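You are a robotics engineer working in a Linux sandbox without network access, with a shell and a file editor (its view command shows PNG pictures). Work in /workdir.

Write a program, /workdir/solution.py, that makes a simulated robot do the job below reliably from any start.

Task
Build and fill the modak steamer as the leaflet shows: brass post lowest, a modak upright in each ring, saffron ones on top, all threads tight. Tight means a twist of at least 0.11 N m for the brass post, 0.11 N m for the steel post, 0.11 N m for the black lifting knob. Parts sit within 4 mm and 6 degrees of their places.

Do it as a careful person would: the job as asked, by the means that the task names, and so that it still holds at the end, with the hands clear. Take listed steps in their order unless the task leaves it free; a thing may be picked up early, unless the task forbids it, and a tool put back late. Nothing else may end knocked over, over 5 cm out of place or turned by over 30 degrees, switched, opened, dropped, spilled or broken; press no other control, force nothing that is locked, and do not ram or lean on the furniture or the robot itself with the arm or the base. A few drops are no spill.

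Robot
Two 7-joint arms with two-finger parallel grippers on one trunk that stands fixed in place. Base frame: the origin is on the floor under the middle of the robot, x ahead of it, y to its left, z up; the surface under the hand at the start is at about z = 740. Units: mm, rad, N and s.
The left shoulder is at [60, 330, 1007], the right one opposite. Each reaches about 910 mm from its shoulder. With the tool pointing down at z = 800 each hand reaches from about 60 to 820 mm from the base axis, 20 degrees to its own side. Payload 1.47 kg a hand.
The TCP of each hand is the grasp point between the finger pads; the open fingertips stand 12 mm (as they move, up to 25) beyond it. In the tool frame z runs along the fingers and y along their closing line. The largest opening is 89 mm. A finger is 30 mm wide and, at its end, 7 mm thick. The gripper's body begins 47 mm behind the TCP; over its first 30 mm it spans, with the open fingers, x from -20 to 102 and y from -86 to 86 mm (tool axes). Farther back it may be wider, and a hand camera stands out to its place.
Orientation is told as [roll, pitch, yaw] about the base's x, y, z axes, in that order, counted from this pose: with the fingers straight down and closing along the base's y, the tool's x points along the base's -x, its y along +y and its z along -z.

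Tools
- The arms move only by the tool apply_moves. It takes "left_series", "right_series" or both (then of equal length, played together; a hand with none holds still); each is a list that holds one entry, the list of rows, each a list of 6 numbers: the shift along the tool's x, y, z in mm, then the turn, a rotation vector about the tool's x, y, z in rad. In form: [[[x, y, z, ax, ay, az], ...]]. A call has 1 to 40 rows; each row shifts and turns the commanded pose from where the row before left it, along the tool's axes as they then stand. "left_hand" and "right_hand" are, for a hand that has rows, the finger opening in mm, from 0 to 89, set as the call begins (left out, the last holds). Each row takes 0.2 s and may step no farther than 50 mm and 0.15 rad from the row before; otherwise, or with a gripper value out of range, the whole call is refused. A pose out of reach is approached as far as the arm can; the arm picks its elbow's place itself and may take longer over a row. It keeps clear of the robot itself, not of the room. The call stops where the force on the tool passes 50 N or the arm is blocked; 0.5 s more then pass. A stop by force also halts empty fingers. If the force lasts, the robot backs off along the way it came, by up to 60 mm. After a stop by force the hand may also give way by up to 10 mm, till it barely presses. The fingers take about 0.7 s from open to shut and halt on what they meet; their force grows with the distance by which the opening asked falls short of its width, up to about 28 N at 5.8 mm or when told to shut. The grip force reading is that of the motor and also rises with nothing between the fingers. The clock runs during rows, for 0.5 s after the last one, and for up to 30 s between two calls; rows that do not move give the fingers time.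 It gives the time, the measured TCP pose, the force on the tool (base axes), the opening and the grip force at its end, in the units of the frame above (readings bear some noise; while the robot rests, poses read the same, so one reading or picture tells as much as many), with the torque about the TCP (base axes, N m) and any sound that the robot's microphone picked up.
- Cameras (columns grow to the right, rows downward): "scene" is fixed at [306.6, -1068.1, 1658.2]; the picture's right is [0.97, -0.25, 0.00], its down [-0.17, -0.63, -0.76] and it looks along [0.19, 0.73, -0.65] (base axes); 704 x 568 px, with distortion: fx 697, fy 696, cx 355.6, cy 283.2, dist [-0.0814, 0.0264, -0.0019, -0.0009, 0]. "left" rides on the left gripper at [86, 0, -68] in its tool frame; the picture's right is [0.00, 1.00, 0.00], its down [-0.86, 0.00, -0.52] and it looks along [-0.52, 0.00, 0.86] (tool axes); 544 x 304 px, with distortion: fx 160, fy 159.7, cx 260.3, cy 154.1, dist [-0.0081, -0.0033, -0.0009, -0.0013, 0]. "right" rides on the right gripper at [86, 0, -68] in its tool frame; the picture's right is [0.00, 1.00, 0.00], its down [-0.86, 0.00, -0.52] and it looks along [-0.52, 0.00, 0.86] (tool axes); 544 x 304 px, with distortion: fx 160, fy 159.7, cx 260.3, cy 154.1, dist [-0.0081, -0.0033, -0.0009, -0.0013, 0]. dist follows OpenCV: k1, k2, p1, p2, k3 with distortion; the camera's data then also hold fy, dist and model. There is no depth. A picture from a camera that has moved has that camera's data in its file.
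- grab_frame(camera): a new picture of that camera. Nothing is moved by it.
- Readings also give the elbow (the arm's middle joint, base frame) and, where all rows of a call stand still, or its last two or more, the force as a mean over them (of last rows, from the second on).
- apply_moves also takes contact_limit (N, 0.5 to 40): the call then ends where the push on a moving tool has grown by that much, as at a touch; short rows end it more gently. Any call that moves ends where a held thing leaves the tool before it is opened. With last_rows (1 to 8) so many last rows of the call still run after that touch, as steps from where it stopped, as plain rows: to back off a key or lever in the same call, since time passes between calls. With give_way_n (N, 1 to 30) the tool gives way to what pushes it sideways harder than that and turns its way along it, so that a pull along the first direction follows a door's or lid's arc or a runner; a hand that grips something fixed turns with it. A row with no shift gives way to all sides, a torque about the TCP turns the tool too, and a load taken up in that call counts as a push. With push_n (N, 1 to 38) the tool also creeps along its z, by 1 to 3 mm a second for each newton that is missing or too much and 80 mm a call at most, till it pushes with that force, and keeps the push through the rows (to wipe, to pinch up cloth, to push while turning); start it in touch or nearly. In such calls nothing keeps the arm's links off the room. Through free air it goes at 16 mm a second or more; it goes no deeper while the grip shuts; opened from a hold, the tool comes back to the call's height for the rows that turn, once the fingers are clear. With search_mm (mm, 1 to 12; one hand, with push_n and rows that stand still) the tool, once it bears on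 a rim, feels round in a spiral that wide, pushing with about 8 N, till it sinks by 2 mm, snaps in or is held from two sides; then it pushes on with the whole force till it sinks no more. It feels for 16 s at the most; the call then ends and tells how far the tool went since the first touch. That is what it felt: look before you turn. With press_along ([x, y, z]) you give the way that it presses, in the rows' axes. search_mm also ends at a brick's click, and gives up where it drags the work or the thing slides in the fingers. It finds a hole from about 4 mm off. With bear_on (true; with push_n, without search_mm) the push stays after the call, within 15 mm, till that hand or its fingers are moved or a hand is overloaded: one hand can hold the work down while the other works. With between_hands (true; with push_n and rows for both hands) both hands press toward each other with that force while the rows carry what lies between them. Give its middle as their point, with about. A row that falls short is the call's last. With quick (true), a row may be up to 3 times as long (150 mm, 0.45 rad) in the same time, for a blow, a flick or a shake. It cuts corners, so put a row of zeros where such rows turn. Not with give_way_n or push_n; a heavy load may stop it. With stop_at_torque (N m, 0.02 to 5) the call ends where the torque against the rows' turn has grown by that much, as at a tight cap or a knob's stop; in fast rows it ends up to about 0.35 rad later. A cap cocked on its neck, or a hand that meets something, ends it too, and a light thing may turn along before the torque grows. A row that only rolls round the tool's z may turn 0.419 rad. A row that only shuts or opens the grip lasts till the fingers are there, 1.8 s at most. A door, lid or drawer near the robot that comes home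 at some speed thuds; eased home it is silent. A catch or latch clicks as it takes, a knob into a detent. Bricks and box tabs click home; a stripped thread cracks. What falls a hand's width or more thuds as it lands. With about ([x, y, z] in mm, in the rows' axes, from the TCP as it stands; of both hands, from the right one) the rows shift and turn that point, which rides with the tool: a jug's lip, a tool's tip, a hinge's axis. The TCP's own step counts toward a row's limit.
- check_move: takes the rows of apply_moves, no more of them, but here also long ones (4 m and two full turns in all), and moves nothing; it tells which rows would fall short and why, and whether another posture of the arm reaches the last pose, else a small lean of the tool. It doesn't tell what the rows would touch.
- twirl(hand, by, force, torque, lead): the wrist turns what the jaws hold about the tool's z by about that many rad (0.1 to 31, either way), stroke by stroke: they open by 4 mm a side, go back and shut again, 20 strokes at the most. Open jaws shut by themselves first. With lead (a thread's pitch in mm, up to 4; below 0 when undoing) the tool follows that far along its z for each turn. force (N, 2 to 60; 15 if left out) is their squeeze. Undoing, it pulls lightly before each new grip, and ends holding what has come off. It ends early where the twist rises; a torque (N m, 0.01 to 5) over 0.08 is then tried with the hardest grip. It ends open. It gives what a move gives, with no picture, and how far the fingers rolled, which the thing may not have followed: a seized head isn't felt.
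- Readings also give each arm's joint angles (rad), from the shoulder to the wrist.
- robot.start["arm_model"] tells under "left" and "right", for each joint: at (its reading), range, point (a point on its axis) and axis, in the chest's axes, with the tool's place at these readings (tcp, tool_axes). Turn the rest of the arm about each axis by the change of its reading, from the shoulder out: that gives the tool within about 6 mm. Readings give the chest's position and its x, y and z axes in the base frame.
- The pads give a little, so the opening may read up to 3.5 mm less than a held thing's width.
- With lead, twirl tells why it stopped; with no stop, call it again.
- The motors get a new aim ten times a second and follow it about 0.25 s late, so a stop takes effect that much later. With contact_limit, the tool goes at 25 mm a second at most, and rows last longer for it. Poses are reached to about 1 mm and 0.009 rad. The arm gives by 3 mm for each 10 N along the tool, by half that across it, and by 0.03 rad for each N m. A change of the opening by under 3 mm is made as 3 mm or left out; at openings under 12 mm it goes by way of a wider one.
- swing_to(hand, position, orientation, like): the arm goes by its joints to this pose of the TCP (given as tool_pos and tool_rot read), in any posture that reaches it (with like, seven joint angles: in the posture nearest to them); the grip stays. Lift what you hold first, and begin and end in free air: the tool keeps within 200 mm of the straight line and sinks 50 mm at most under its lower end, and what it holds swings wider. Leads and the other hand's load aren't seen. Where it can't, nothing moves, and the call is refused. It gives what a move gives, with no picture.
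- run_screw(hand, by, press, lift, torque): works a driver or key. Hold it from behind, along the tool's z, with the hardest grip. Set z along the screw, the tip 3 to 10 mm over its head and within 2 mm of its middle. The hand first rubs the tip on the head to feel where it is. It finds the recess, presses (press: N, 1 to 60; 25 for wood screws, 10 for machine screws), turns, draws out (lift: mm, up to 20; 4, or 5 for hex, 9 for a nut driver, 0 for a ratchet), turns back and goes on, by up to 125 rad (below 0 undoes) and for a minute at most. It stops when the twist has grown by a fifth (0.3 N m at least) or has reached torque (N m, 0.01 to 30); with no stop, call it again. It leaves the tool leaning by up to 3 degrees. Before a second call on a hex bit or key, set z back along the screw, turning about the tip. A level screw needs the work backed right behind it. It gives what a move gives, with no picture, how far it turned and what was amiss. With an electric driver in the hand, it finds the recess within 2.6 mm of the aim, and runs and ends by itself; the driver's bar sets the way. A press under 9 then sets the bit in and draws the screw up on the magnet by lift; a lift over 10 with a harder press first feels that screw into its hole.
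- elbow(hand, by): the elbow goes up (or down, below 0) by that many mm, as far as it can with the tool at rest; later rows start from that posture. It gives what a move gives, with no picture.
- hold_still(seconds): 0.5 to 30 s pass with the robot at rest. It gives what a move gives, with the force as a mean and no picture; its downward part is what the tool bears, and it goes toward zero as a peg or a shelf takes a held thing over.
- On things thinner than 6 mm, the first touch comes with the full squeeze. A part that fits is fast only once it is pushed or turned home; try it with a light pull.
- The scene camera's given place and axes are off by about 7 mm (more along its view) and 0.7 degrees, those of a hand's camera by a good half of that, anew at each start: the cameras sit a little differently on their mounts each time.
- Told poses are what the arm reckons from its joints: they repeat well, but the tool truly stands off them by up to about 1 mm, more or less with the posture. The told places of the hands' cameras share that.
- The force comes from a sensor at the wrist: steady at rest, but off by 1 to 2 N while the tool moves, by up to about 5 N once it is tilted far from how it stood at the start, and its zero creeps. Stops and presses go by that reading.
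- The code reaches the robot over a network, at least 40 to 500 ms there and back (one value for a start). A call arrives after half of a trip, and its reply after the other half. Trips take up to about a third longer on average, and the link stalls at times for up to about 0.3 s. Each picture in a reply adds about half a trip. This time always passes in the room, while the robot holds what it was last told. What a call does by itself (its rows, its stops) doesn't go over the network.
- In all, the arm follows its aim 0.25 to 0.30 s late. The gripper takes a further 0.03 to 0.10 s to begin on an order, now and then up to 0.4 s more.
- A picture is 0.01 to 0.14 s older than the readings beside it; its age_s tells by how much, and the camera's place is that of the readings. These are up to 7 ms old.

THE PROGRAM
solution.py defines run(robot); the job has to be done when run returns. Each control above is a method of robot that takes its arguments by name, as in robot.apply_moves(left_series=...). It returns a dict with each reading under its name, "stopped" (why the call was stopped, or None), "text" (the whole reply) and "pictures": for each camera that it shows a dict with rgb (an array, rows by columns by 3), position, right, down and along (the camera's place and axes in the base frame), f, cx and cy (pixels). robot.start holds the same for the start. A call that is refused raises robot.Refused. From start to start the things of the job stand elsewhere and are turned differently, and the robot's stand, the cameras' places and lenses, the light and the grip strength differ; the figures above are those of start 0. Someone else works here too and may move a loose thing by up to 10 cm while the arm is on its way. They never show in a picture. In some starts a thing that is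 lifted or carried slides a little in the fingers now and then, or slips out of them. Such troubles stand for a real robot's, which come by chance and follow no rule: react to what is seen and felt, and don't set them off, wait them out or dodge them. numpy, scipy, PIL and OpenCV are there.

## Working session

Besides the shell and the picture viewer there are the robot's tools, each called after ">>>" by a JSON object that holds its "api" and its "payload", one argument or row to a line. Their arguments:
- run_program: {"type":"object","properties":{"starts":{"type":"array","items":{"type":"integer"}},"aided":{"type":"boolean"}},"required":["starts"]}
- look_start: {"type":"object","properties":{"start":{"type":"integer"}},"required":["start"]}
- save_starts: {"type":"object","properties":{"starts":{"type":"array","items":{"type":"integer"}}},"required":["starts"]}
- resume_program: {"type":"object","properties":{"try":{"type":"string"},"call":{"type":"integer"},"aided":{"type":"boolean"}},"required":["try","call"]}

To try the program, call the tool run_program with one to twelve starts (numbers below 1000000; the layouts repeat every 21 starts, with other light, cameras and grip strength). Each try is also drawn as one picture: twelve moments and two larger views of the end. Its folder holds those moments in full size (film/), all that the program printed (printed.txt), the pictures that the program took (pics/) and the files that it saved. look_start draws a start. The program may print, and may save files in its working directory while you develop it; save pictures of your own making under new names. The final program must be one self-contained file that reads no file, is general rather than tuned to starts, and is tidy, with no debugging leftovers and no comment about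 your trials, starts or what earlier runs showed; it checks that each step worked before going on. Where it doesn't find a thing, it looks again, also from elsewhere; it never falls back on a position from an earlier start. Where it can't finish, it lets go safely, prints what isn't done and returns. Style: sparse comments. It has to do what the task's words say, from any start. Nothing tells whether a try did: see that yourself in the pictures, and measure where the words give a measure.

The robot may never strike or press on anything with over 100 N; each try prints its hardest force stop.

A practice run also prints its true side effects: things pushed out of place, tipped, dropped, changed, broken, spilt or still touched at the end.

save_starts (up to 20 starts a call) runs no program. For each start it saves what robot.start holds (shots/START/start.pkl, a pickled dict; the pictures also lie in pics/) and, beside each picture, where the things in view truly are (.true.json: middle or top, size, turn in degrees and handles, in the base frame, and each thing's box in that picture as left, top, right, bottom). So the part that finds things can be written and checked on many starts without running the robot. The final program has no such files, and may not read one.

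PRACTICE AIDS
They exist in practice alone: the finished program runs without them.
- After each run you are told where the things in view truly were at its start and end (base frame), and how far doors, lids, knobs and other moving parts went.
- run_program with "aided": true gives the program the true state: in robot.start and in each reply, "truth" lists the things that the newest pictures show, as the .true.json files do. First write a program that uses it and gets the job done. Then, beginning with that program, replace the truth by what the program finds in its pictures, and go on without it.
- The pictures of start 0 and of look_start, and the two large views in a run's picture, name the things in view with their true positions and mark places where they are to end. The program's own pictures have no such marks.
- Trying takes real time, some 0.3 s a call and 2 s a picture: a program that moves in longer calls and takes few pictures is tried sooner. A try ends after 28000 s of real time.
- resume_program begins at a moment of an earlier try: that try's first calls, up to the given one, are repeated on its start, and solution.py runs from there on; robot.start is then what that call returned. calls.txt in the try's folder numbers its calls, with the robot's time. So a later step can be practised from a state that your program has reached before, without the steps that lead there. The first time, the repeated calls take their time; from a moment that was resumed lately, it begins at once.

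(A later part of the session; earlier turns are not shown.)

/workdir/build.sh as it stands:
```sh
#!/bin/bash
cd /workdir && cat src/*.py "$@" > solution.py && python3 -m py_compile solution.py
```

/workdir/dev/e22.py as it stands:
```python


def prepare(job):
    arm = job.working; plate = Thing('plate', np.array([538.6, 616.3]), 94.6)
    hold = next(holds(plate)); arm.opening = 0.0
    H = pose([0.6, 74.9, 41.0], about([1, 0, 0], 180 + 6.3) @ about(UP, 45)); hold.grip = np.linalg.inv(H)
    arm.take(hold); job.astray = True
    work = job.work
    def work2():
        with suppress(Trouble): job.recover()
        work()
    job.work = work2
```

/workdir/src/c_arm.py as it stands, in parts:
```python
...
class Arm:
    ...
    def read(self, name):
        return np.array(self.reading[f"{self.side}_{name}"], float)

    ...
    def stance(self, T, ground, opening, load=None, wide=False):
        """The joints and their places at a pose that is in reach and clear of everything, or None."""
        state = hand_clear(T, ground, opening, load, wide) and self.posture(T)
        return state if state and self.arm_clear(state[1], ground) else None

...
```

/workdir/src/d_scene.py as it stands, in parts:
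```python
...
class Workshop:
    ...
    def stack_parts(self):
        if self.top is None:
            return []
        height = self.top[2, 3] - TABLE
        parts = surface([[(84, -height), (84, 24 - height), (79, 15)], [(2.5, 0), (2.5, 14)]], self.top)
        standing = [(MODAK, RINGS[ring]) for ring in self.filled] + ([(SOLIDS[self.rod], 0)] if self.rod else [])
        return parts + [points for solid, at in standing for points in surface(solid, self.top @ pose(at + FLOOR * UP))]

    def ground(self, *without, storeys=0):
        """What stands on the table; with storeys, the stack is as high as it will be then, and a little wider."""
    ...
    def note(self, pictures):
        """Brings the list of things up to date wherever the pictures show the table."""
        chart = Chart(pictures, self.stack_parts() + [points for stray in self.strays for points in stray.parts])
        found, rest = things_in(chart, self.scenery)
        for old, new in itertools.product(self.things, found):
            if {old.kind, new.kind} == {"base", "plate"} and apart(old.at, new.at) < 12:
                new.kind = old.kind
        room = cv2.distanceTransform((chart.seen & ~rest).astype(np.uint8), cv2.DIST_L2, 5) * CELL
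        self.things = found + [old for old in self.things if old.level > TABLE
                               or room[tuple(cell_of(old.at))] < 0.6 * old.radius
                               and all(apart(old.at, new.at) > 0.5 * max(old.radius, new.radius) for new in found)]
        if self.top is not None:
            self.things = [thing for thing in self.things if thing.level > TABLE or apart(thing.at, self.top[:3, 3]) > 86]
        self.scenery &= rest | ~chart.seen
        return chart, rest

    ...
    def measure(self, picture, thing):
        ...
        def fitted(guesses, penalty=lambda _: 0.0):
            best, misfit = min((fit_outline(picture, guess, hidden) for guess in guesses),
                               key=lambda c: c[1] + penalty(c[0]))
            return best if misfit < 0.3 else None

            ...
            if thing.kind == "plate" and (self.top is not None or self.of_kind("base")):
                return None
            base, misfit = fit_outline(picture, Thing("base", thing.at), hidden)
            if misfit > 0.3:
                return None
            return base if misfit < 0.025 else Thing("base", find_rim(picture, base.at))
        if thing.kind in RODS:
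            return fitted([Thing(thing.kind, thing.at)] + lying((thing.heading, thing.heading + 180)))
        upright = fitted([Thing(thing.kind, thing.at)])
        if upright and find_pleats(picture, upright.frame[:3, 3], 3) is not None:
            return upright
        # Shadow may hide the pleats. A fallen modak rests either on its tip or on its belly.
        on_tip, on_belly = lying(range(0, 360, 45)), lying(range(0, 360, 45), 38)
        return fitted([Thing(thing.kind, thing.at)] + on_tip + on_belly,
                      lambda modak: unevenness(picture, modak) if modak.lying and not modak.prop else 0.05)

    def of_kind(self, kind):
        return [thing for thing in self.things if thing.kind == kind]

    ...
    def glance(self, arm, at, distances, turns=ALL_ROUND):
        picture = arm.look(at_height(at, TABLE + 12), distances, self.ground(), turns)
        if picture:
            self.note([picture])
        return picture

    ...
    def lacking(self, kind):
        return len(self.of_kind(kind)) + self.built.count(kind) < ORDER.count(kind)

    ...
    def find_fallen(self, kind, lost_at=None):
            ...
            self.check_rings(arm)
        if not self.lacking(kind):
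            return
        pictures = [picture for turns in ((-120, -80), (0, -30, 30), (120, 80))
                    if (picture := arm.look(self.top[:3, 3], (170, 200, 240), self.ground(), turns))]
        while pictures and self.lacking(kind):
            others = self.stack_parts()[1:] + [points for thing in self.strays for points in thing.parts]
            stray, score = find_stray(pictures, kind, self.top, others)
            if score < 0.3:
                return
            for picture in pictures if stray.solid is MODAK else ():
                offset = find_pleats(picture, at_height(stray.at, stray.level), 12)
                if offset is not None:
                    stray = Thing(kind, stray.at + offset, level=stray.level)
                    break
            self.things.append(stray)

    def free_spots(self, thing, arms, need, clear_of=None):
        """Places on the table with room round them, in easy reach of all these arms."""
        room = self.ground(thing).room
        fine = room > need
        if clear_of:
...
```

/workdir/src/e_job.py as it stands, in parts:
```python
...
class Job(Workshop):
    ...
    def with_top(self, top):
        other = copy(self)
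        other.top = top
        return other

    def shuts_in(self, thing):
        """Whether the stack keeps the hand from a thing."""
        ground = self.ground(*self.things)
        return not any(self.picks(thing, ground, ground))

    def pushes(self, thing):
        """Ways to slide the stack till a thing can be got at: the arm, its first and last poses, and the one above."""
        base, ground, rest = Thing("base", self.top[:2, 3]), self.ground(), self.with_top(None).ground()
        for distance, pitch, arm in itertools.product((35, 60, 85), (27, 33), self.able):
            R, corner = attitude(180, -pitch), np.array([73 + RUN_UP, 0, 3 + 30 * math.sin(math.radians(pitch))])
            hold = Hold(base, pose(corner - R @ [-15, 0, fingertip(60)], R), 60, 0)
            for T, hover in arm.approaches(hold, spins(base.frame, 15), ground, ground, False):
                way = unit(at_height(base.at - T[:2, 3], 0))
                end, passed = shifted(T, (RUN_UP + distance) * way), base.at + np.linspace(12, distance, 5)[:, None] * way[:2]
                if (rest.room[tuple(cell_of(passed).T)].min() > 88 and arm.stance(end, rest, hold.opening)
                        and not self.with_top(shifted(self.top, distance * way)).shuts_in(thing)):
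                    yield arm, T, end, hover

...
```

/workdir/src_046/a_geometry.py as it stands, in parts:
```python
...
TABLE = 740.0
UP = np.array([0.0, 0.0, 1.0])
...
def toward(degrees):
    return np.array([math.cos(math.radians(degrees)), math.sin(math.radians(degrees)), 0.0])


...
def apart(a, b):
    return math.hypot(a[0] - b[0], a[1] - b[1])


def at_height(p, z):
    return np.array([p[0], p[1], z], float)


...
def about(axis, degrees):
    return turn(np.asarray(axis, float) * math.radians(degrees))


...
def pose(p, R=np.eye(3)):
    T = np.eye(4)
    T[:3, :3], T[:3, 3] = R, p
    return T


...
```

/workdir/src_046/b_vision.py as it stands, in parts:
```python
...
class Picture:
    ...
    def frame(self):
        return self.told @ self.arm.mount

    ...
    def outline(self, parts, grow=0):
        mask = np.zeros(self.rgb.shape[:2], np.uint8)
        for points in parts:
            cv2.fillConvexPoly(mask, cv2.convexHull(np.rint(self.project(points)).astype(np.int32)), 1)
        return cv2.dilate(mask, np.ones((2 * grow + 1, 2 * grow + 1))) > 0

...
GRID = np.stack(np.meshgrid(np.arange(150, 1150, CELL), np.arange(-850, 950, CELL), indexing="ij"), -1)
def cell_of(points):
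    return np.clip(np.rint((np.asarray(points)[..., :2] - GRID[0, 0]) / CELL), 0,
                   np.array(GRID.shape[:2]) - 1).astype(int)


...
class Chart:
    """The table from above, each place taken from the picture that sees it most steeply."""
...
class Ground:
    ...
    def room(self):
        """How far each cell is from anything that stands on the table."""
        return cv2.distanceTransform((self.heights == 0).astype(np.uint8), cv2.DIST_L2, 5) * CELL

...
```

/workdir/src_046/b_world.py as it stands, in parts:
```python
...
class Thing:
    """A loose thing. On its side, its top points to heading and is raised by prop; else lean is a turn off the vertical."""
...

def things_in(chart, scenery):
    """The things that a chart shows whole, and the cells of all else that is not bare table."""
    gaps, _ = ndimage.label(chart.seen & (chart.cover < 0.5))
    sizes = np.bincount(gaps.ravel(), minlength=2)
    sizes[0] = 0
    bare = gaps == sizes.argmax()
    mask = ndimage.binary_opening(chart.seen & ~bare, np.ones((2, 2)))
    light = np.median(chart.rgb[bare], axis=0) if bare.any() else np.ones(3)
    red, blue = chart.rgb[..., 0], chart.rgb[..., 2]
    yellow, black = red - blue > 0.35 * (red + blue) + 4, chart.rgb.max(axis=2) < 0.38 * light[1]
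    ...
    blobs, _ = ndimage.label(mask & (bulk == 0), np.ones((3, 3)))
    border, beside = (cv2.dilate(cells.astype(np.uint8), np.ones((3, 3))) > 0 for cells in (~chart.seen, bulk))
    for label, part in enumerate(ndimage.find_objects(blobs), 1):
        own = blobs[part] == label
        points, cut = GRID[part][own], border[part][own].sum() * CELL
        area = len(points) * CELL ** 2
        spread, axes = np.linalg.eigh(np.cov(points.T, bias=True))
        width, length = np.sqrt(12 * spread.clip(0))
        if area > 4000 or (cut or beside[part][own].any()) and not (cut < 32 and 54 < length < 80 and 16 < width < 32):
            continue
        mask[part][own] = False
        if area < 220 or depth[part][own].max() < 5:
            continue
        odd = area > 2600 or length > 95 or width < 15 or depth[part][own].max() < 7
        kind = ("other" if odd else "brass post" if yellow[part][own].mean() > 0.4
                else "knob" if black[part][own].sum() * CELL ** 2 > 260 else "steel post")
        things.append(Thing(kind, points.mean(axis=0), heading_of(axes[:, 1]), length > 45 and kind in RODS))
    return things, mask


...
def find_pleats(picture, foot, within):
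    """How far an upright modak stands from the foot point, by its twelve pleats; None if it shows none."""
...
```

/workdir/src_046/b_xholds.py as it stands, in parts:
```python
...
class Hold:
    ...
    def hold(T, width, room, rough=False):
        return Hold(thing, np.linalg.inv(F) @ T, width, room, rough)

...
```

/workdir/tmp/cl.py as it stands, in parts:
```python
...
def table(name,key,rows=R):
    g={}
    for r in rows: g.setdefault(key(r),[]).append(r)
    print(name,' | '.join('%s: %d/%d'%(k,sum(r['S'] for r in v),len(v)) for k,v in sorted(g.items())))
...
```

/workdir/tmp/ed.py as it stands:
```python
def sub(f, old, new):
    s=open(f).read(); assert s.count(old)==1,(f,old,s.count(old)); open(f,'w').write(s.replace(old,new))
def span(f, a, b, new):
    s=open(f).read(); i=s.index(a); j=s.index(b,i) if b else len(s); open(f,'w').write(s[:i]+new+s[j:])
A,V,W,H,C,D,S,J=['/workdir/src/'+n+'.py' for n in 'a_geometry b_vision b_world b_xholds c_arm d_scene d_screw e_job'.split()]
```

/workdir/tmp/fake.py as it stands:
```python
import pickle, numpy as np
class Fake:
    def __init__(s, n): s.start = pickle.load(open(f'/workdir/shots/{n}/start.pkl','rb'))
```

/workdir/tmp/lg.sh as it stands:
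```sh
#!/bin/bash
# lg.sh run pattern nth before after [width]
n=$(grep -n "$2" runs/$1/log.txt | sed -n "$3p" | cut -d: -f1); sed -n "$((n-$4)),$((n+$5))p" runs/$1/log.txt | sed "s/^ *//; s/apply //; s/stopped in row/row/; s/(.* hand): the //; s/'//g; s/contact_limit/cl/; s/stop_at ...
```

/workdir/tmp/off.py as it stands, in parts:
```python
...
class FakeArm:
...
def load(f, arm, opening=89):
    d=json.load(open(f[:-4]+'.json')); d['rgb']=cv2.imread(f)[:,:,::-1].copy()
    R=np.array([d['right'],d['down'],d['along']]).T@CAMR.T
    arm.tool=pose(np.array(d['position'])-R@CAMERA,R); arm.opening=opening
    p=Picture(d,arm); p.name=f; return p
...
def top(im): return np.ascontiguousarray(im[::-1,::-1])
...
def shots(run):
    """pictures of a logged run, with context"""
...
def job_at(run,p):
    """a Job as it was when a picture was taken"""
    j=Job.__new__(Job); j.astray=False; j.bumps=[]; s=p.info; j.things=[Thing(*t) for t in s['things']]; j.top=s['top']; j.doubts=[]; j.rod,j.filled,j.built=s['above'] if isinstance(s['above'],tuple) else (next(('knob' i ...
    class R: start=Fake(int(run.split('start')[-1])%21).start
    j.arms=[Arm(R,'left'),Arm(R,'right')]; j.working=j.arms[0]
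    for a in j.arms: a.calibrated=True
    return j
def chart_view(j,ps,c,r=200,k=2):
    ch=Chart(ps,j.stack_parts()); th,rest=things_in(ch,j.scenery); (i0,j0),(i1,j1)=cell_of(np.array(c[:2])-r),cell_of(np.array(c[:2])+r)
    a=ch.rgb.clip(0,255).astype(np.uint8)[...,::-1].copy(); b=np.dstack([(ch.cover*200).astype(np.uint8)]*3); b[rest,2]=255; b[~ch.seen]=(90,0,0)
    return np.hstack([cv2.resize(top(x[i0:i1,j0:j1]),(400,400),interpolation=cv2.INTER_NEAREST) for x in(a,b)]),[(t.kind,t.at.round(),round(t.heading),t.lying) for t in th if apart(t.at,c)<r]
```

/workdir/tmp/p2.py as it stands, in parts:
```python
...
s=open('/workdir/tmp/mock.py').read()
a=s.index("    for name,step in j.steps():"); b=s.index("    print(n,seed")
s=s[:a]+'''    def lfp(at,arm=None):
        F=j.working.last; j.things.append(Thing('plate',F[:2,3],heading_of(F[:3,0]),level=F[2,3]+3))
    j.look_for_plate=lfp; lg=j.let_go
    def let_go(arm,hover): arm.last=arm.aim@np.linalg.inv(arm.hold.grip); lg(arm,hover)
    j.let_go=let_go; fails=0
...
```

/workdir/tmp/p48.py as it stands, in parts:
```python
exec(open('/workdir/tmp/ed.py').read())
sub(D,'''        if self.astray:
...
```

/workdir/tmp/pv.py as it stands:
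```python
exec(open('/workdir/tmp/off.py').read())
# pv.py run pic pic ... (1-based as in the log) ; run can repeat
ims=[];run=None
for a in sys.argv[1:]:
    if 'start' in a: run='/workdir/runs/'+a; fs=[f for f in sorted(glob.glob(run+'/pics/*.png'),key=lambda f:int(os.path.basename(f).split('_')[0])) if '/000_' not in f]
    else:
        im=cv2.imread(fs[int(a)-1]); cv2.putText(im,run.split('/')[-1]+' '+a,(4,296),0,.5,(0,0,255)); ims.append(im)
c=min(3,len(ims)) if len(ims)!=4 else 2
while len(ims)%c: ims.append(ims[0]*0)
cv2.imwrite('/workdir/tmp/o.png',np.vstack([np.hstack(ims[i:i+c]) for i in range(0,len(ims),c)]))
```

```bash
cd /workdir; sed -n '80,100p;140,240p' runs/047_start55/log.txt | sed "s/^ *//; s/apply //; s/  */ /g; s/ Tz [-0-9.]*//" | grep -v "^#[0-9]* [lr] " | cut -c1-100 | tr '\n' ';' | cut -c1-3000; echo; echo; sed -n '925,982p' runs/047_start55/log.txt | sed "s/^ *//; s/apply //; s/  */ /g; s/ Tz [-0-9.]*//; s/ F \[.*//" | cut -c1-100 | tr '\n' ';'
```

```text
> add_plate;> look_ahead 2;> park .;#59 swing r 0 {'hand': 'right'} [375.4, -576.2, 1070.1] F [-0.1, -0.3, 0.2] w 88.7 0.0 t691 ;> survey left;#61 pic 25;#63 pic 26;#65 pic 27;#67 pic 28;#69 pic 29;#71 pic 30;#73 pic 31;> set_down right .;> let_go right T[ 663.4 -236.4 819.34][ 0. 8. -171.2];> move_aside white modak@730.0,-94.9 h0;> inspect right white modak@730.0,-94.9 h0;#109 pic 43;fit white modak@730.0,-94.9 h0 1.000;fit white modak@730.0,-94.9 h0 1.000;fit white modak@728.0,-93.6 h3 lying 1.000;fit white modak@727.4,-96.9 h52 lying 1.000;fit white modak@730.0,-94.9 h94 lying 1.000;fit white modak@730.0,-94.9 h135 lying 1.000;fit white modak@730.0,-94.9 h180 lying 1.000;fit white modak@730.0,-94.9 h225 lying 1.000;fit white modak@730.0,-92.9 h270 lying 1.000;fit white modak@726.0,-92.9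 h319 lying 1.000;fit white modak@721.2,-93.2 h7 lying 1.000;fit white modak@711.3,-100.4 h70 lying 1.000;fit white modak@726.5,-98.9 h103 lying 1.000;fit white modak@730.0,-94.9 h135 lying 1.000;fit white modak@730.0,-94.9 h180 lying 1.000;fit white modak@730.0,-94.9 h225 lying 1.000;fit white modak@725.3,-89.8 h266 lying 1.000;fit white modak@721.2,-89.4 h322 lying 1.000;#111 pic 44;#113 pic 45;fit white modak@730.0,-94.9 h0 1.000;fit white modak@730.0,-94.9 h0 1.000;fit white modak@728.0,-93.6 h3 lying 1.000;fit white modak@727.4,-96.9 h52 lying 1.000;fit white modak@728.9,-96.3 h94 lying 1.000;fit white modak@730.0,-94.9 h135 lying 1.000;fit white modak@730.0,-94.9 h180 lying 1.000;fit white modak@730.0,-94.9 h225 lying 1.000;fit white modak@730.0,-92.9 h270 lying 1.000;fit white modak@726.0,-92.9 h319 lying 1.000;fit white modak@721.2,-93.2 h7 lying 1.000;fit white modak@718.1,-100.3 h64 lying 1.000;fit white modak@728.3,-100.7 h107 lying 1.000;fit white modak@730.0,-94.9 h135 lying 1.000;fit white modak@730.0,-94.9 h180 lying 1.000;fit white modak@730.0,-94.9 h225 lying 1.000;fit white modak@720.3,-89.3 h269 lying 1.000;fit white modak@722.6,-90.9 h318 lying 1.000;#115 pic 46;#117 pic 47;fit white modak@730.0,-94.9 h0 1.000;fit white modak@730.0,-94.9 h0 1.000;fit white modak@728.0,-93.6 h3 lying 1.000;fit white modak@726.1,-96.8 h50 lying 1.000;fit white modak@730.0,-94.9 h94 lying 1.000;fit white modak@730.0,-94.9 h135 lying 1.000;fit white modak@730.0,-94.9 h180 lying 1.000;fit white modak@730.0,-94.9 h225 lying 1.000;fit white modak@725.7,-91.3 h264 lying 1.000;fit white modak@726.0,-92.9 h319 lying 1.000;fit white modak@721.2,-93.2 h7 lying 1.000;fit white modak@715.6,-99.7 h59 lying 1.000;fit white modak@726.5,-98.9 h103 lying 1.000;fit white modak@730.0,-94.9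 h135 lying 1.000;fit white modak@730.0,-94.9 h180 lying 1.000;fit white modak@730.0,-94.9 h225 lying 1.000;fit white modak@724.8,-89.3 h256 lying 1.000;fit white modak@716.7,-87.6 h326 lying 1.000;#119 pic 48;#121 pic 49;fit white modak@730.0,-94.9 h0 1.000;fit white modak@730.0,-94.9 h0 1.000;fit white modak@728.0,-93.6 h3 lying 1.000;fit white modak@725.6,-96.4 h53 lying 1.000;fit white modak


fit white modak@725.1,-92.8 h324 lying 1.000;fit white modak@716.2,-91.1 h11 lying 1.000;fit white modak@710.8,-99.2 h70 lying 1.000;fit white modak@724.2,-98.6 h106 lying 1.000;fit white modak@729.5,-93.7 h135 lying 1.000;fit white modak@729.5,-93.7 h180 lying 1.000;fit white modak@729.5,-93.7 h225 lying 1.000;fit white modak@717.3,-88.2 h270 lying 1.000;fit white modak@718.4,-88.6 h327 lying 1.000;#439 r 8 [699.4, -155.7, 977.4];#440 pic 130;#441 r 6 [729.5, -163.1, 816.9];#442 pic 131;fit white modak@729.5,-93.7 h0 1.000;fit white modak@729.5,-93.7 h0 1.000;fit white modak@727.5,-92.4 h3 lying 1.000;fit white modak@723.4,-96.2 h51 lying 1.000;fit white modak@729.5,-93.7 h94 lying 1.000;fit white modak@729.5,-93.7 h135 lying 1.000;fit white modak@729.5,-93.7 h180 lying 1.000;fit white modak@729.5,-93.7 h225 lying 1.000;fit white modak@725.5,-91.7 h274 lying 1.000;fit white modak@727.5,-92.4 h318 lying 1.000;fit white modak@720.6,-92.0 h7 lying 1.000;fit white modak@715.3,-100.5 h66 lying 1.000;fit white modak@729.5,-99.1 h101 lying 1.000;fit white modak@729.5,-93.7 h135 lying 1.000;fit white modak@729.5,-93.7 h180 lying 1.000;fit white modak@729.5,-93.7 h225 lying 1.000;fit white modak@723.9,-88.0 h263 lying 1.000;fit white modak@722.1,-89.7 h323 lying 1.000;#443 r 6 [728.9, -162.2, 977.5];#444 pic 132;#445 r 9 [680.3, -142.0, 907.3];#446 pic 133;fit white modak@729.5,-93.7 h0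 1.000;fit white modak@729.5,-93.7 h0 1.000;fit white modak@729.5,-93.7 h0 lying 1.000;fit white modak@725.5,-95.7 h53 lying 1.000;fit white modak@729.5,-93.7 h90 lying 1.000;fit white modak@729.5,-93.7 h135 lying 1.000;fit white modak@729.5,-93.7 h180 lying 1.000;fit white modak@729.5,-93.7 h225 lying 1.000;fit white modak@729.5,-91.7 h270 lying 1.000;fit white modak@729.5,-91.7 h315 lying 1.000;fit white modak@722.8,-92.4 h13 lying 1.000;fit white modak@720.6,-98.0 h61 lying 1.000;fit white modak@727.5,-97.7 h98 lying 1.000;fit white modak@729.5,-93.7 h135 lying 1.000;fit white modak@729.5,-93.7 h180 lying 1.000;fit white modak@729.5,-93.7 h225 lying 1.000;fit white modak@726.8,-89.3 h268 lying 1.000;fit white modak@725.1,-89.3 h317 lying 1.000;#447 r 4 [680.0, -142.6, 977.7];#448 pic 134;!! lost sight of the white modak;!! lost sight of the white modak;!! lost sight of the white modak;
```

```bash
cd /workdir; python3 tmp/pv.py 047_start55 43 44 45 131 133 134
```

```text
(no output)
```

View /workdir/tmp/o.png

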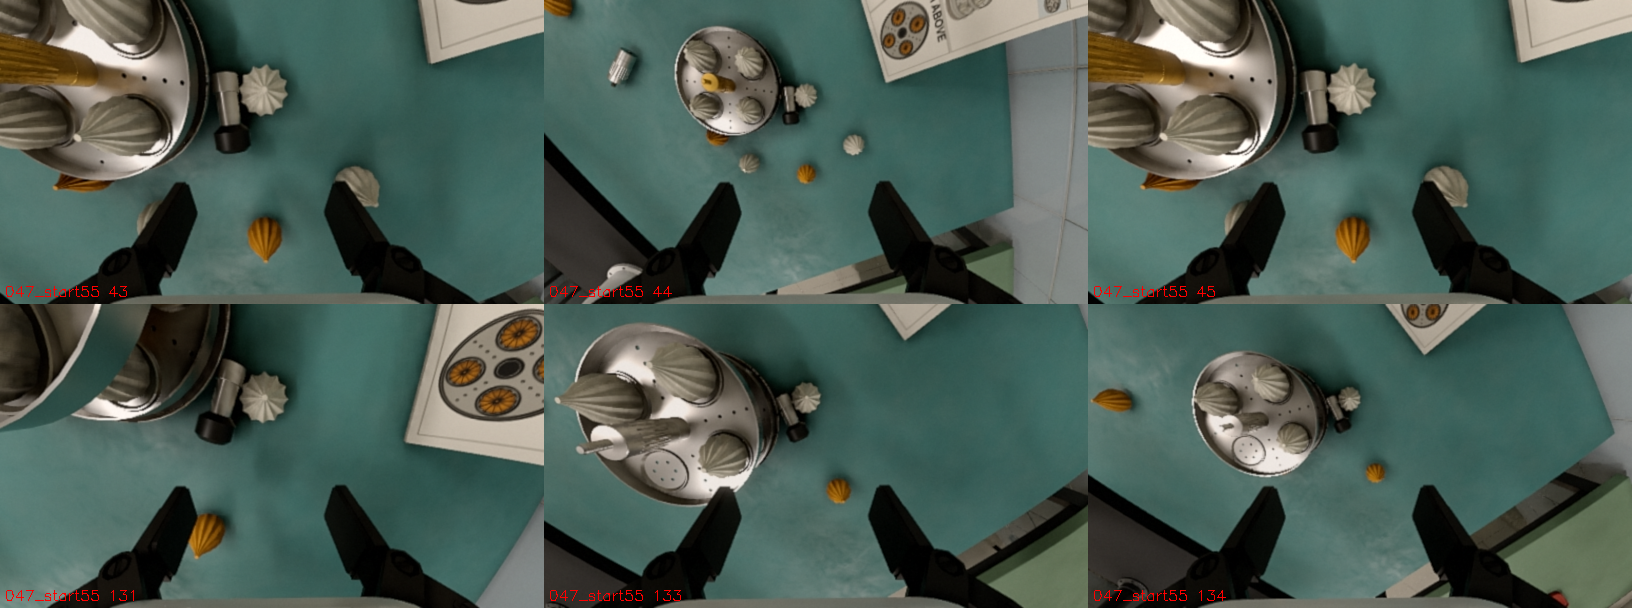

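```bash
cd /workdir; cat > tmp/r55d.py <<'E'
exec(open('/workdir/tmp/off.py').read())
S=pickle.load(open('/workdir/runs/046_start55/shots.pkl','rb')); mounts={x['side']:x['mount'] for x in S}
fs=[f for f in sorted(glob.glob('/workdir/runs/047_start55/pics/*.png'),key=lambda f:int(os.path.basename(f).split('_')[0])) if '/000_' not in f]
def pic(n):
    f=fs[n-1]; a=FakeArm(f.split('_')[-1][:-4]); a.mount=mounts[a.side]; a.load=None; a.read=lambda n:89; return load(f,a)
ps=shots('/workdir/runs/046_start55'); j=job_at('/workdir/runs/046_start55',ps[83]); j.top=pose([628.5,-29.3,772],about(UP,102.5)); j.scenery&=np.linalg.norm(GRID-[630,-25],axis=2)>200
ims=[]
for n in (43,44,47,49):
    p=pic(n); im,th=chart_view(j,[p],(700,-80),110); ims.append(im); print(n,th,'pleats',find_pleats(p,np.array([730,-94.9,740]),6))
cv2.imwrite('/workdir/tmp/o.png',np.vstack([np.hstack(ims[:2]),np.hstack(ims[2:])]))
E
python3 tmp/r55d.py
```

```text
43 [] pleats [3.75 0.75]
44 [] pleats [3.   0.75]
47 [] pleats [3.75 0.25]
49 [] pleats [4.  0.5]
```

View /workdir/tmp/o.png

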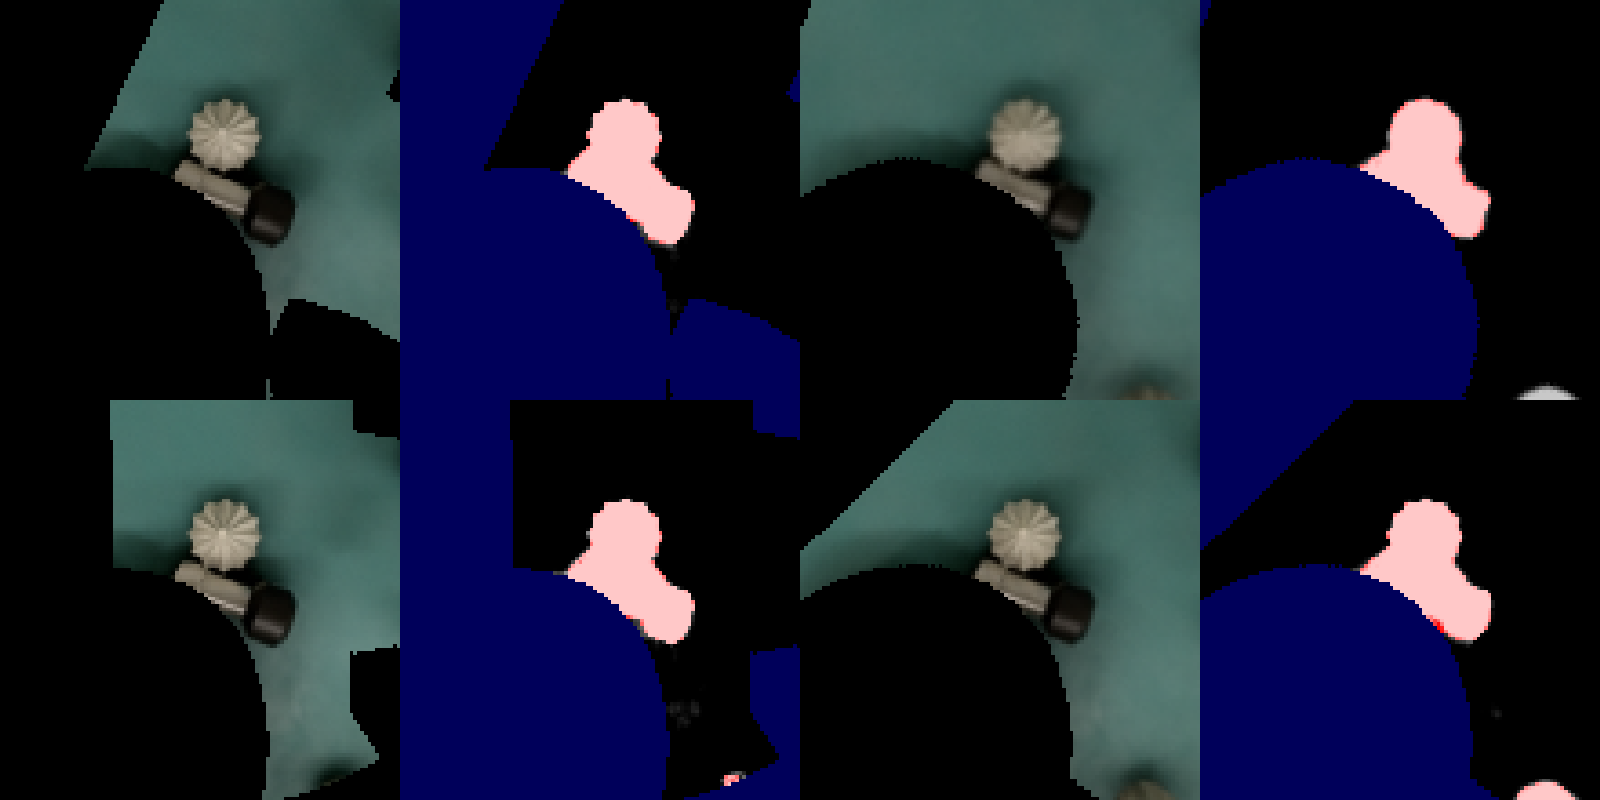

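```bash
cd /workdir; cat > tmp/p49.py <<'E'
exec(open('/workdir/tmp/ed.py').read())
sub(D,'''        upright = fitted([Thing(thing.kind, thing.at)])
        if upright and find_pleats(picture, upright.frame[:3, 3], 3) is not None:
            return upright
''','''        upright = fitted([Thing(thing.kind, thing.at)])
        if upright and find_pleats(picture, upright.frame[:3, 3], 3) is not None:
            return upright
        # In a heap it has no outline of its own.
        offset = None if upright else find_pleats(picture, at_height(thing.at, TABLE), 9)
        if offset is not None:
            self.scenery &= np.linalg.norm(GRID - thing.at - offset, axis=2) > 24
            return Thing(thing.kind, thing.at + offset)
''')
sub(W,'''def things_in(chart, scenery):
    """The things that a chart shows whole, and the cells of all else that is not bare table."""''','''def things_in(chart, scenery, stack=None):
    """The things that a chart shows whole or next to the stack, and the cells of all else that is not bare table."""''')
sub(W,'''        if area > 4000 or (cut or beside[part][own].any()) and not (cut < 32 and 54 < length < 80 and 16 < width < 32):
''','''        by_stack = stack is not None and 88 < apart(points.mean(axis=0), stack[:3, 3]) < 110
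        rodlike = (cut < 32 or by_stack) and 54 < length < 80 and 16 < width < 32
        if area > 4000 or (cut or beside[part][own].any()) and not rodlike:
''')
sub(D,"things_in(chart, self.scenery)","things_in(chart, self.scenery, self.top)")
E
python3 tmp/p49.py; sed -i 's/things_in(ch,j.scenery)/things_in(ch,j.scenery,j.top)/' tmp/off.py
cat >> tmp/r55d.py <<'E'
# the same views with the modak painted out
for n in (43,44,47,49):
    p=pic(n); m=p.outline(Thing('white modak',np.array([733.7,-94.4])).parts,2)&~p.outline(Thing('knob',np.array([702.,-99.]),-118,True).parts,0)
    p.rgb[m]=(62,105,98); im,th=chart_view(j,[p],(700,-80),110); ims.append(im); print(n,th)
cv2.imwrite('/workdir/tmp/o.png',cv2.resize(np.vstack([np.hstack(ims[4:6]),np.hstack(ims[6:])]),None,fx=.6,fy=.6))
E
python3 tmp/r55d.py; cat tmp/gf2.py | head -30
```

```text
43 [] pleats [3.75 0.75]
44 [] pleats [3.   0.75]
47 [] pleats [3.75 0.25]
49 [] pleats [4.  0.5]
43 [('knob', array([ 702., -101.]), 60, True)]
44 [('knob', array([ 703., -100.]), 61, True)]
47 [('knob', array([ 701., -102.]), 60, True)]
49 [('knob', array([ 702., -101.]), 60, True)]
import re,sys,glob
for f in sorted(glob.glob('/workdir/runs/%s*/log.txt'%sys.argv[1])):
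    L=open(f).read().split('\n'); out=[]; plain=[]
    for i,l in enumerate(L):
        m=re.search(r'> pick (\w)\w+ hold\((\w)\w+ modak@(.*)\)',l)
        if not m: continue
        seq=[];j=i+1;z=None
        while j<len(L) and L[j].lstrip().startswith('#'):
            x=re.search(r"apply . (\d+) (\{.*?\})? ?\[.*?, .*?, (.*?)\] F.* w (\S+) (\S+) t\d+(.*)",L[j]); j+=1
            if not x: continue
            a=re.search(r"_hand': ([0-9.]+)",x.group(2) or '')
            if a and float(a.group(1))<40.05 and not (seq and float(a.group(1))>asked+3): asked=float(a.group(1)); st='S' if 'STOP' in x.group(6) else ''; z=x.group(3)
            if x.group(1)=='2' and z and len(seq)<7 and not a: seq.append('%s%.1f>%s/%s'%(st,asked,x.group(4),x.group(5)))
        if len(seq)==1: plain.append(seq[0].replace('37.1>',''))
        elif seq and not('lying' in l and '32' in f): out.append('   %s%s %s z%s: '%(m.group(1),m.group(2),m.group(3),z)+' '.join(seq))
    print(f.split('/')[-2],*plain); print(*out,sep='\n') if out else 0
```

```bash
cd /workdir; ./build.sh dev/model.py dev/e22.py dev/state.py dev/log.py; df -h /workdir /tmp | cat; free -m; du -sh runs
```

```text
Filesystem      Size  Used Avail Use% Mounted on
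/dev/vda        252G  4.4G   77G   6% /
/dev/vda        252G  4.4G   77G   6% /
               total        used        free      shared  buff/cache   available
Mem:            3984         398        3395          13         438        3586
Swap:              0           0           0
2.9G	runs
```

>>> {"api": "resume_program", "payload": {
  "try": "046_start55",
  "call": 323
}}

```text
start 55: the program ran to its end; ended at 1434 s after 440 calls; force stops 0; side effects: none; picture: runs/048_start55/film.png
truly, at the start (base frame, mm): steamer base middle [590.0, 137.0, 763.0], turned -2.0 degrees; steamer plate middle [481.0, 381.0, 747.0], turned 136.0 degrees; white modak middle [731.0, -94.0, 761.0], turned 29.0 degrees; white modak middle [501.0, 6.0, 761.0], turned 108.0 degrees; white modak middle [361.0, 8.0, 761.0], turned -96.0 degrees; white modak middle [455.0, -202.0, 761.0], turned -46.0 degrees; steamer plate middle [537.0, 616.0, 747.0], turned 94.0 degrees; white modak middle [762.0, 230.0, 761.0], turned 79.0 degrees; white modak middle [399.0, -284.0, 761.0], turned 148.0 degrees; white modak middle [572.0, -163.0, 761.0], turned 7.0 degrees; white modak middle [780.0, -219.0, 761.0], turned -31.0 degrees; steamer plate middle [748.0, 399.0, 747.0], turned 107.0 degrees; saffron modak middle [434.0, 212.0, 761.0], turned 135.0 degrees; saffron modak middle [568.0, -24.0, 761.0], turned -169.0 degrees; saffron modak middle [812.0, 91.0, 761.0], turned -145.0 degrees; saffron modak middle [743.0, -8.0, 761.0], turned 91.0 degrees
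truly, at the end (base frame, mm): steamer base middle [629.0, -29.0, 763.0], turned 7.0 degrees; steamer plate middle [629.0, -29.0, 779.0], turned 102.0 degrees; white modak middle [641.0, -79.0, 857.0], turned 140.0 degrees; white modak middle [640.0, -76.0, 796.0], turned 66.0 degrees; white modak middle [579.0, -40.0, 796.0], turned -37.0 degrees; steamer plate middle [629.0, -29.0, 840.0], turned 11.0 degrees; white modak middle [621.0, 21.0, 857.0], turned 8.0 degrees; white modak middle [679.0, -18.0, 796.0], turned -138.0 degrees; white modak middle [680.0, -19.0, 857.0], turned 100.0 degrees; white modak middle [581.0, -39.0, 857.0], turned -30.0 degrees; steamer plate middle [629.0, -29.0, 901.0], turned 109.0 degrees; saffron modak middle [434.0, 212.0, 761.0], turned 135.0 degrees; saffron modak middle [548.0, -87.0, 761.0], turned 115.0 degrees; saffron modak middle [812.0, 91.0, 761.0], turned -145.0 degrees; saffron modak middle [667.0, -236.0, 761.0], turned 84.0 degrees; brass post middle [629.0, -29.0, 811.0], turned 53.0 degrees
moving the knob clear of the stack: cannot get at the knob
moving the knob clear of the stack: cannot get at the knob
knob: cannot get at the knob
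knob: cannot get at the knob
knob: cannot get at the knob
knob: cannot get at the knob
knob: cannot get at the knob
knob: cannot get at the knob
knob: cannot get at the knob
knob: cannot get at the knob
knob: cannot get at the knob
knob: cannot get at the knob
not done: knob, smodak, smodak, smodak, smodak
calls 440 pics 112 t 1433.8
```

```bash
cd /workdir; grep -n "push_stack\|obstacle\|inspect.*knob\|cannot get" runs/048_start55/log.txt | sed 's/  */ /g' | head -24 | cut -c1-110; cat > tmp/r55e.py <<'E'
exec(open('/workdir/tmp/off.py').read())
run='/workdir/runs/048_start55'; ps=shots(run)
idx=[i for i,p in enumerate(ps) if any(t[0]=='knob' for t in p.info['things']) and 'move_aside' in p.info['ctx']]
for i in (idx[-1],len(ps)-1):
    j=job_at(run,ps[i]); k=j.of_kind('knob')[0]; print(i,j.top[:3,3],k.at,k.heading,[(t.kind,t.at.round()) for t in j.things if apart(t.at,j.top[:3,3])<220])
    t=time.time(); print('shuts_in',j.shuts_in(k),'pushes',[(a.side,T[:3,3],e[:3,3]) for a,T,e,h in itertools.islice(j.pushes(k),2)],time.time()-t)
g=j.ground(); (i0,j0),(i1,j1)=cell_of([430,-230]),cell_of([830,170])
a=top((g.heights[i0:i1,j0:j1]*1.1).clip(0,255).astype(np.uint8)); b=top(j.scenery[i0:i1,j0:j1].astype(np.uint8)*255)
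cv2.imwrite('/workdir/tmp/o.png',np.hstack([cv2.resize(x,(400,400),interpolation=0) for x in (a,b)]))
E
python3 tmp/r55e.py
```

```text
615: > inspect right knob@698.4,-106.4 h62 lying
621: < inspect knob@700.1,-96.7 h251 lying
623: > obstacle knob@700.1,-96.7 h251 lying
624: > push_stack knob@700.1,-96.7 h251 lying
625: !! cannot get at the knob
629: > inspect right knob@700.1,-96.7 h251 lying
635: < inspect knob@700.8,-96.3 h251 lying
637: > obstacle knob@700.8,-96.3 h251 lying
638: > push_stack knob@700.8,-96.3 h251 lying
639: !! cannot get at the knob
701: > inspect right knob@700.8,-96.3 h251 lying
707: < inspect knob@701.1,-96.1 h252 lying
710: > obstacle knob@701.1,-96.1 h252 lying
711: > push_stack knob@701.1,-96.1 h252 lying
712: !! cannot get at the knob
713: !! cannot get at the knob
719: > inspect right knob@701.1,-96.1 h252 lying
725: < inspect knob@700.9,-95.8 h252 lying
728: > obstacle knob@700.9,-95.8 h252 lying
729: > push_stack knob@700.9,-95.8 h252 lying
730: !! cannot get at the knob
731: !! cannot get at the knob
737: > inspect right knob@700.9,-95.8 h252 lying
743: < inspect knob@700.7,-96.4 h251 lying
93 [630.44 -28.78 833.6 ] [700.1  -96.68] 251.18407413136802 [('saffron modak', array([813.,  87.])), ('saffron modak', array([ 668., -235.])), ('knob', array([700., -97.]))]
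shuts_in True pushes [] 0.5596845149993896
111 [629.97 -30.17 895.2 ] [700.71 -95.91] 251.99226009221766 [('saffron modak', array([813.,  87.])), ('saffron modak', array([ 668., -235.])), ('knob', array([701., -96.]))]
shuts_in True pushes [] 0.5065903663635254
```

View /workdir/tmp/o.png

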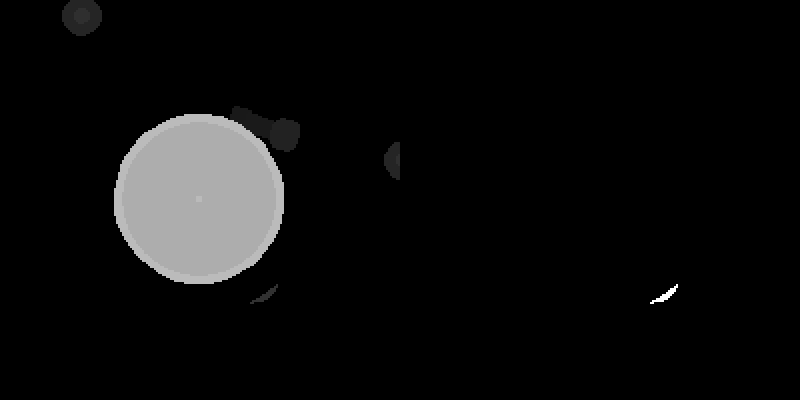

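```bash
cd /workdir; cat > tmp/p50.py <<'E'
exec(open('/workdir/tmp/ed.py').read())
sub(W,'''        rodlike = (cut < 32 or by_stack) and 54 < length < 80 and 16 < width < 32
        if area > 4000 or (cut or beside[part][own].any()) and not rodlike:
            continue
''','''        rodlike = (cut < 32 or by_stack) and 54 < length < 80 and 16 < width < 32
        plump = by_stack and cut and length < 54 and width > 23
        if area > 4000 or (cut or beside[part][own].any()) and not (rodlike or plump):
            continue
''')
sub(W,'''        kind = ("other" if odd else "brass post" if yellow[part][own].mean() > 0.4
                else "knob" if''','''        golden = yellow[part][own].mean() > 0.4
        kind = ("other" if odd else ("saffron modak" if golden else "white modak") if plump
                else "brass post" if golden else "knob" if''')
sub(J,'''self.with_top(None).ground()
''','''self.with_top(None).ground(thing)
''')
sub(J,'''                if (rest.room[tuple(cell_of(passed).T)].min() > 88 and arm.stance(end, rest, hold.opening)
                        and not self.with_top''','''                if (way[:2] @ (thing.at - base.at) < 0 and rest.room[tuple(cell_of(passed).T)].min() > 88
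                        and arm.stance(end, rest, hold.opening) and not self.with_top''')
sub(D,'''            if score < 0.3:
                return
''','''            if score < 0.3:
                break
''')
sub(D,'''            self.things.append(stray)

''','''            self.things.append(stray)
        for side in range(0, 360, 60):
            if self.lacking(kind):
                self.glance(arm, self.top[:3, 3] + 130 * toward(side), (240, 300))

''')
E
python3 tmp/p50.py; python3 tmp/r55e.py; cat > tmp/r55f.py <<'E'
exec(open('/workdir/tmp/off.py').read())
# every picture of these runs: what is listed next to the stack
for run in sys.argv[1:]:
    run='/workdir/runs/'+run; ps=shots(run); out=[]
    for i,p in enumerate(ps):
        if p.info['top'] is None or not {'survey','inspect','put_on_table'}&set(p.info['ctx']) or apart(p.told[:3,3],p.info['top'][:3,3])>330: continue
        j=job_at(run,p); ch=Chart([p],j.stack_parts()+[q for s in j.strays for q in s.parts])
        a=things_in(ch,j.scenery,j.top)[0]; b=things_in(ch,j.scenery)[0]
        out+=['%d:%s@%.0f,%.0f%s'%(i+1,t.kind[:2],*t.at,'' if any(k==t.kind and apart(at,t.at)<15 for k,at,*_ in p.info['things']) else '(new)') for t in a if all(apart(t.at,o.at)>1 for o in b)]
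    print(run[-11:],*out,flush=True)
E
export OMP_NUM_THREADS=1; (python3 tmp/r55f.py 046_start5{2,3,4,6,7,8} 042_start4{2,3,4,5} > tmp/m1.txt 2>&1 &); python3 tmp/r55f.py 048_start55 046_start59 046_start6{0,1,2} 042_start4{6,7,8,9}; sleep 20; cat tmp/m1.txt
```

```text
93 [630.44 -28.78 833.6 ] [700.1  -96.68] 251.18407413136802 [('saffron modak', array([813.,  87.])), ('saffron modak', array([ 668., -235.])), ('knob', array([700., -97.]))]
shuts_in True pushes [('right', array([ 599.32, -144.92,  769.19]), array([614.59, -87.93, 769.19])), ('right', array([ 630.44, -149.02,  769.19]), array([630.44, -90.02, 769.19]))] 0.45576930046081543
111 [629.97 -30.17 895.2 ] [700.71 -95.91] 251.99226009221766 [('saffron modak', array([813.,  87.])), ('saffron modak', array([ 668., -235.])), ('knob', array([701., -96.]))]
shuts_in True pushes [('right', array([ 629.97, -150.41,  769.19]), array([629.97, -91.41, 769.19])), ('right', array([ 598.85, -146.31,  769.19]), array([614.12, -89.32, 769.19]))] 0.43886280059814453
048_start55 17:br@734,-10(new) 23:sa@544,-91(new) 33:kn@696,-113(new) 38:sa@544,-90(new) 42:sa@551,-98(new) 60:sa@546,-89(new) 86:kn@697,-114(new) 91:sa@545,-90(new) 91:kn@698,-106 93:kn@700,-102 94:kn@701,-102 103:kn@701,-103 104:kn@701,-103 105:kn@701,-103 106:kn@701,-102 107:kn@701,-103 108:kn@701,-103 109:kn@701,-103 110:kn@701,-102 111:kn@701,-103 112:kn@701,-103
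046_start59
046_start60
046_start61
046_start62
042_start46
042_start47
042_start48
042_start49
046_start52
046_start53
046_start54
046_start56
046_start57
046_start58
042_start42
042_start43
042_start44
042_start45
```

```bash
cd /workdir; ./build.sh dev/model.py dev/e22.py dev/state.py dev/log.py
```

```text
(no output)
```

>>> {"api": "resume_program", "payload": {
  "try": "046_start55",
  "call": 323
}}

```text
start 55: the program ran to its end; ended at 2039 s after 722 calls; force stops 0; side effects: none; picture: runs/049_start55/film.png
truly, at the start (base frame, mm): steamer base middle [590.0, 137.0, 763.0], turned -2.0 degrees; steamer plate middle [481.0, 381.0, 747.0], turned 136.0 degrees; white modak middle [731.0, -94.0, 761.0], turned 29.0 degrees; white modak middle [501.0, 6.0, 761.0], turned 108.0 degrees; white modak middle [361.0, 8.0, 761.0], turned -96.0 degrees; white modak middle [455.0, -202.0, 761.0], turned -46.0 degrees; steamer plate middle [537.0, 616.0, 747.0], turned 94.0 degrees; white modak middle [762.0, 230.0, 761.0], turned 79.0 degrees; white modak middle [399.0, -284.0, 761.0], turned 148.0 degrees; white modak middle [572.0, -163.0, 761.0], turned 7.0 degrees; white modak middle [780.0, -219.0, 761.0], turned -31.0 degrees; steamer plate middle [748.0, 399.0, 747.0], turned 107.0 degrees; saffron modak middle [434.0, 212.0, 761.0], turned 135.0 degrees; saffron modak middle [568.0, -24.0, 761.0], turned -169.0 degrees; saffron modak middle [812.0, 91.0, 761.0], turned -145.0 degrees; saffron modak middle [743.0, -8.0, 761.0], turned 91.0 degrees
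truly, at the end (base frame, mm): steamer base middle [656.0, -3.0, 763.0], turned 6.0 degrees; steamer plate middle [657.0, -3.0, 779.0], turned 100.0 degrees; white modak middle [664.0, -54.0, 857.0], turned 137.0 degrees; white modak middle [666.0, -51.0, 796.0], turned 64.0 degrees; white modak middle [606.0, -13.0, 796.0], turned -38.0 degrees; steamer plate middle [657.0, -2.0, 840.0], turned 8.0 degrees; white modak middle [651.0, 47.0, 857.0], turned 5.0 degrees; white modak middle [705.0, 7.0, 796.0], turned -140.0 degrees; white modak middle [707.0, 4.0, 857.0], turned 97.0 degrees; white modak middle [608.0, -9.0, 857.0], turned -33.0 degrees; steamer plate middle [657.0, -2.0, 901.0], turned 94.0 degrees; saffron modak middle [706.0, 2.0, 918.0], turned 83.0 degrees; saffron modak middle [662.0, -55.0, 918.0], turned -87.0 degrees; saffron modak middle [607.0, -7.0, 918.0], turned -83.0 degrees; saffron modak middle [656.0, 46.0, 918.0], turned 169.0 degrees; brass post middle [656.0, -3.0, 811.0], turned 51.0 degrees
moving the smodak clear of the stack: SLIP
moving the knob clear of the stack: cannot get at the knob
the steamer is built and filled
calls 722 pics 152 t 2039.5
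```

```bash
cd /workdir; tmp/lg.sh 049_start55 "> push_stack" 2 3 22 120; grep -n "!!" runs/049_start55/log.txt | cut -c1-110; python3 tmp/tw.py 049 2>&1 | tail -3; ls runs/049_start55/film | tail -4
```

```text
174:     !! stopped in row 4 (left hand): the held thing left the tool; the commanded pose is now the measured
175:    !! stopped in row 4 (left hand): the held thing left the tool; the commanded pose is now the measured 
779:    !! cannot get at the knob
049_start55 .14 .18 .16 .18 .18 Y | .12 .14 .14 .15 .2 .18 .21 .2 Y
08_1497s.png
09_1661s.png
10_1847s.png
11_2039s.pngsed: invalid option -- '3'
Usage: sed [OPTION]... {script-only-if-no-other-script} [input-file]...

  -n, --quiet, --silent
                 suppress automatic printing of pattern space
      --debug
                 annotate program execution
  -e script, --expression=script
                 add the script to the commands to be executed
  -f script-file, --file=script-file
                 add the contents of script-file to the commands to be executed
  --follow-symlinks
                 follow symlinks when processing in place
  -i[SUFFIX], --in-place[=SUFFIX]
                 edit files in place (makes backup if SUFFIX supplied)
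  -l N, --line-length=N
                 specify the desired line-wrap length for the 'l' command
  --posix
                 disable all GNU extensions.
  -E, -r, --regexp-extended
                 use extended regular expressions in the script
                 (for portability use POSIX -E).
  -s, --separate
                 consider files as separate rather than as a single,
                 continuous long stream.
      --sandbox
                 operate in sandbox mode (disable e/r/w commands).
  -u, --unbuffered
                 load minimal amounts of data from the input files and flush
                 the output buffers more often
  -z, --null-data
                 separate lines by NUL characters
      --help     display this help and exit
      --version  output version information and exit

If no -e, --expression, -f, or --file option is given, then the first
non-option argument is taken as the sed script to interpret.  All
remaining arguments are names of input files; if no input files are
specified, then the standard input is read.

GNU sed home page: <https://www.gnu.org/software/sed/>.
General help using GNU software: <https://www.gnu.org/gethelp/>.
```

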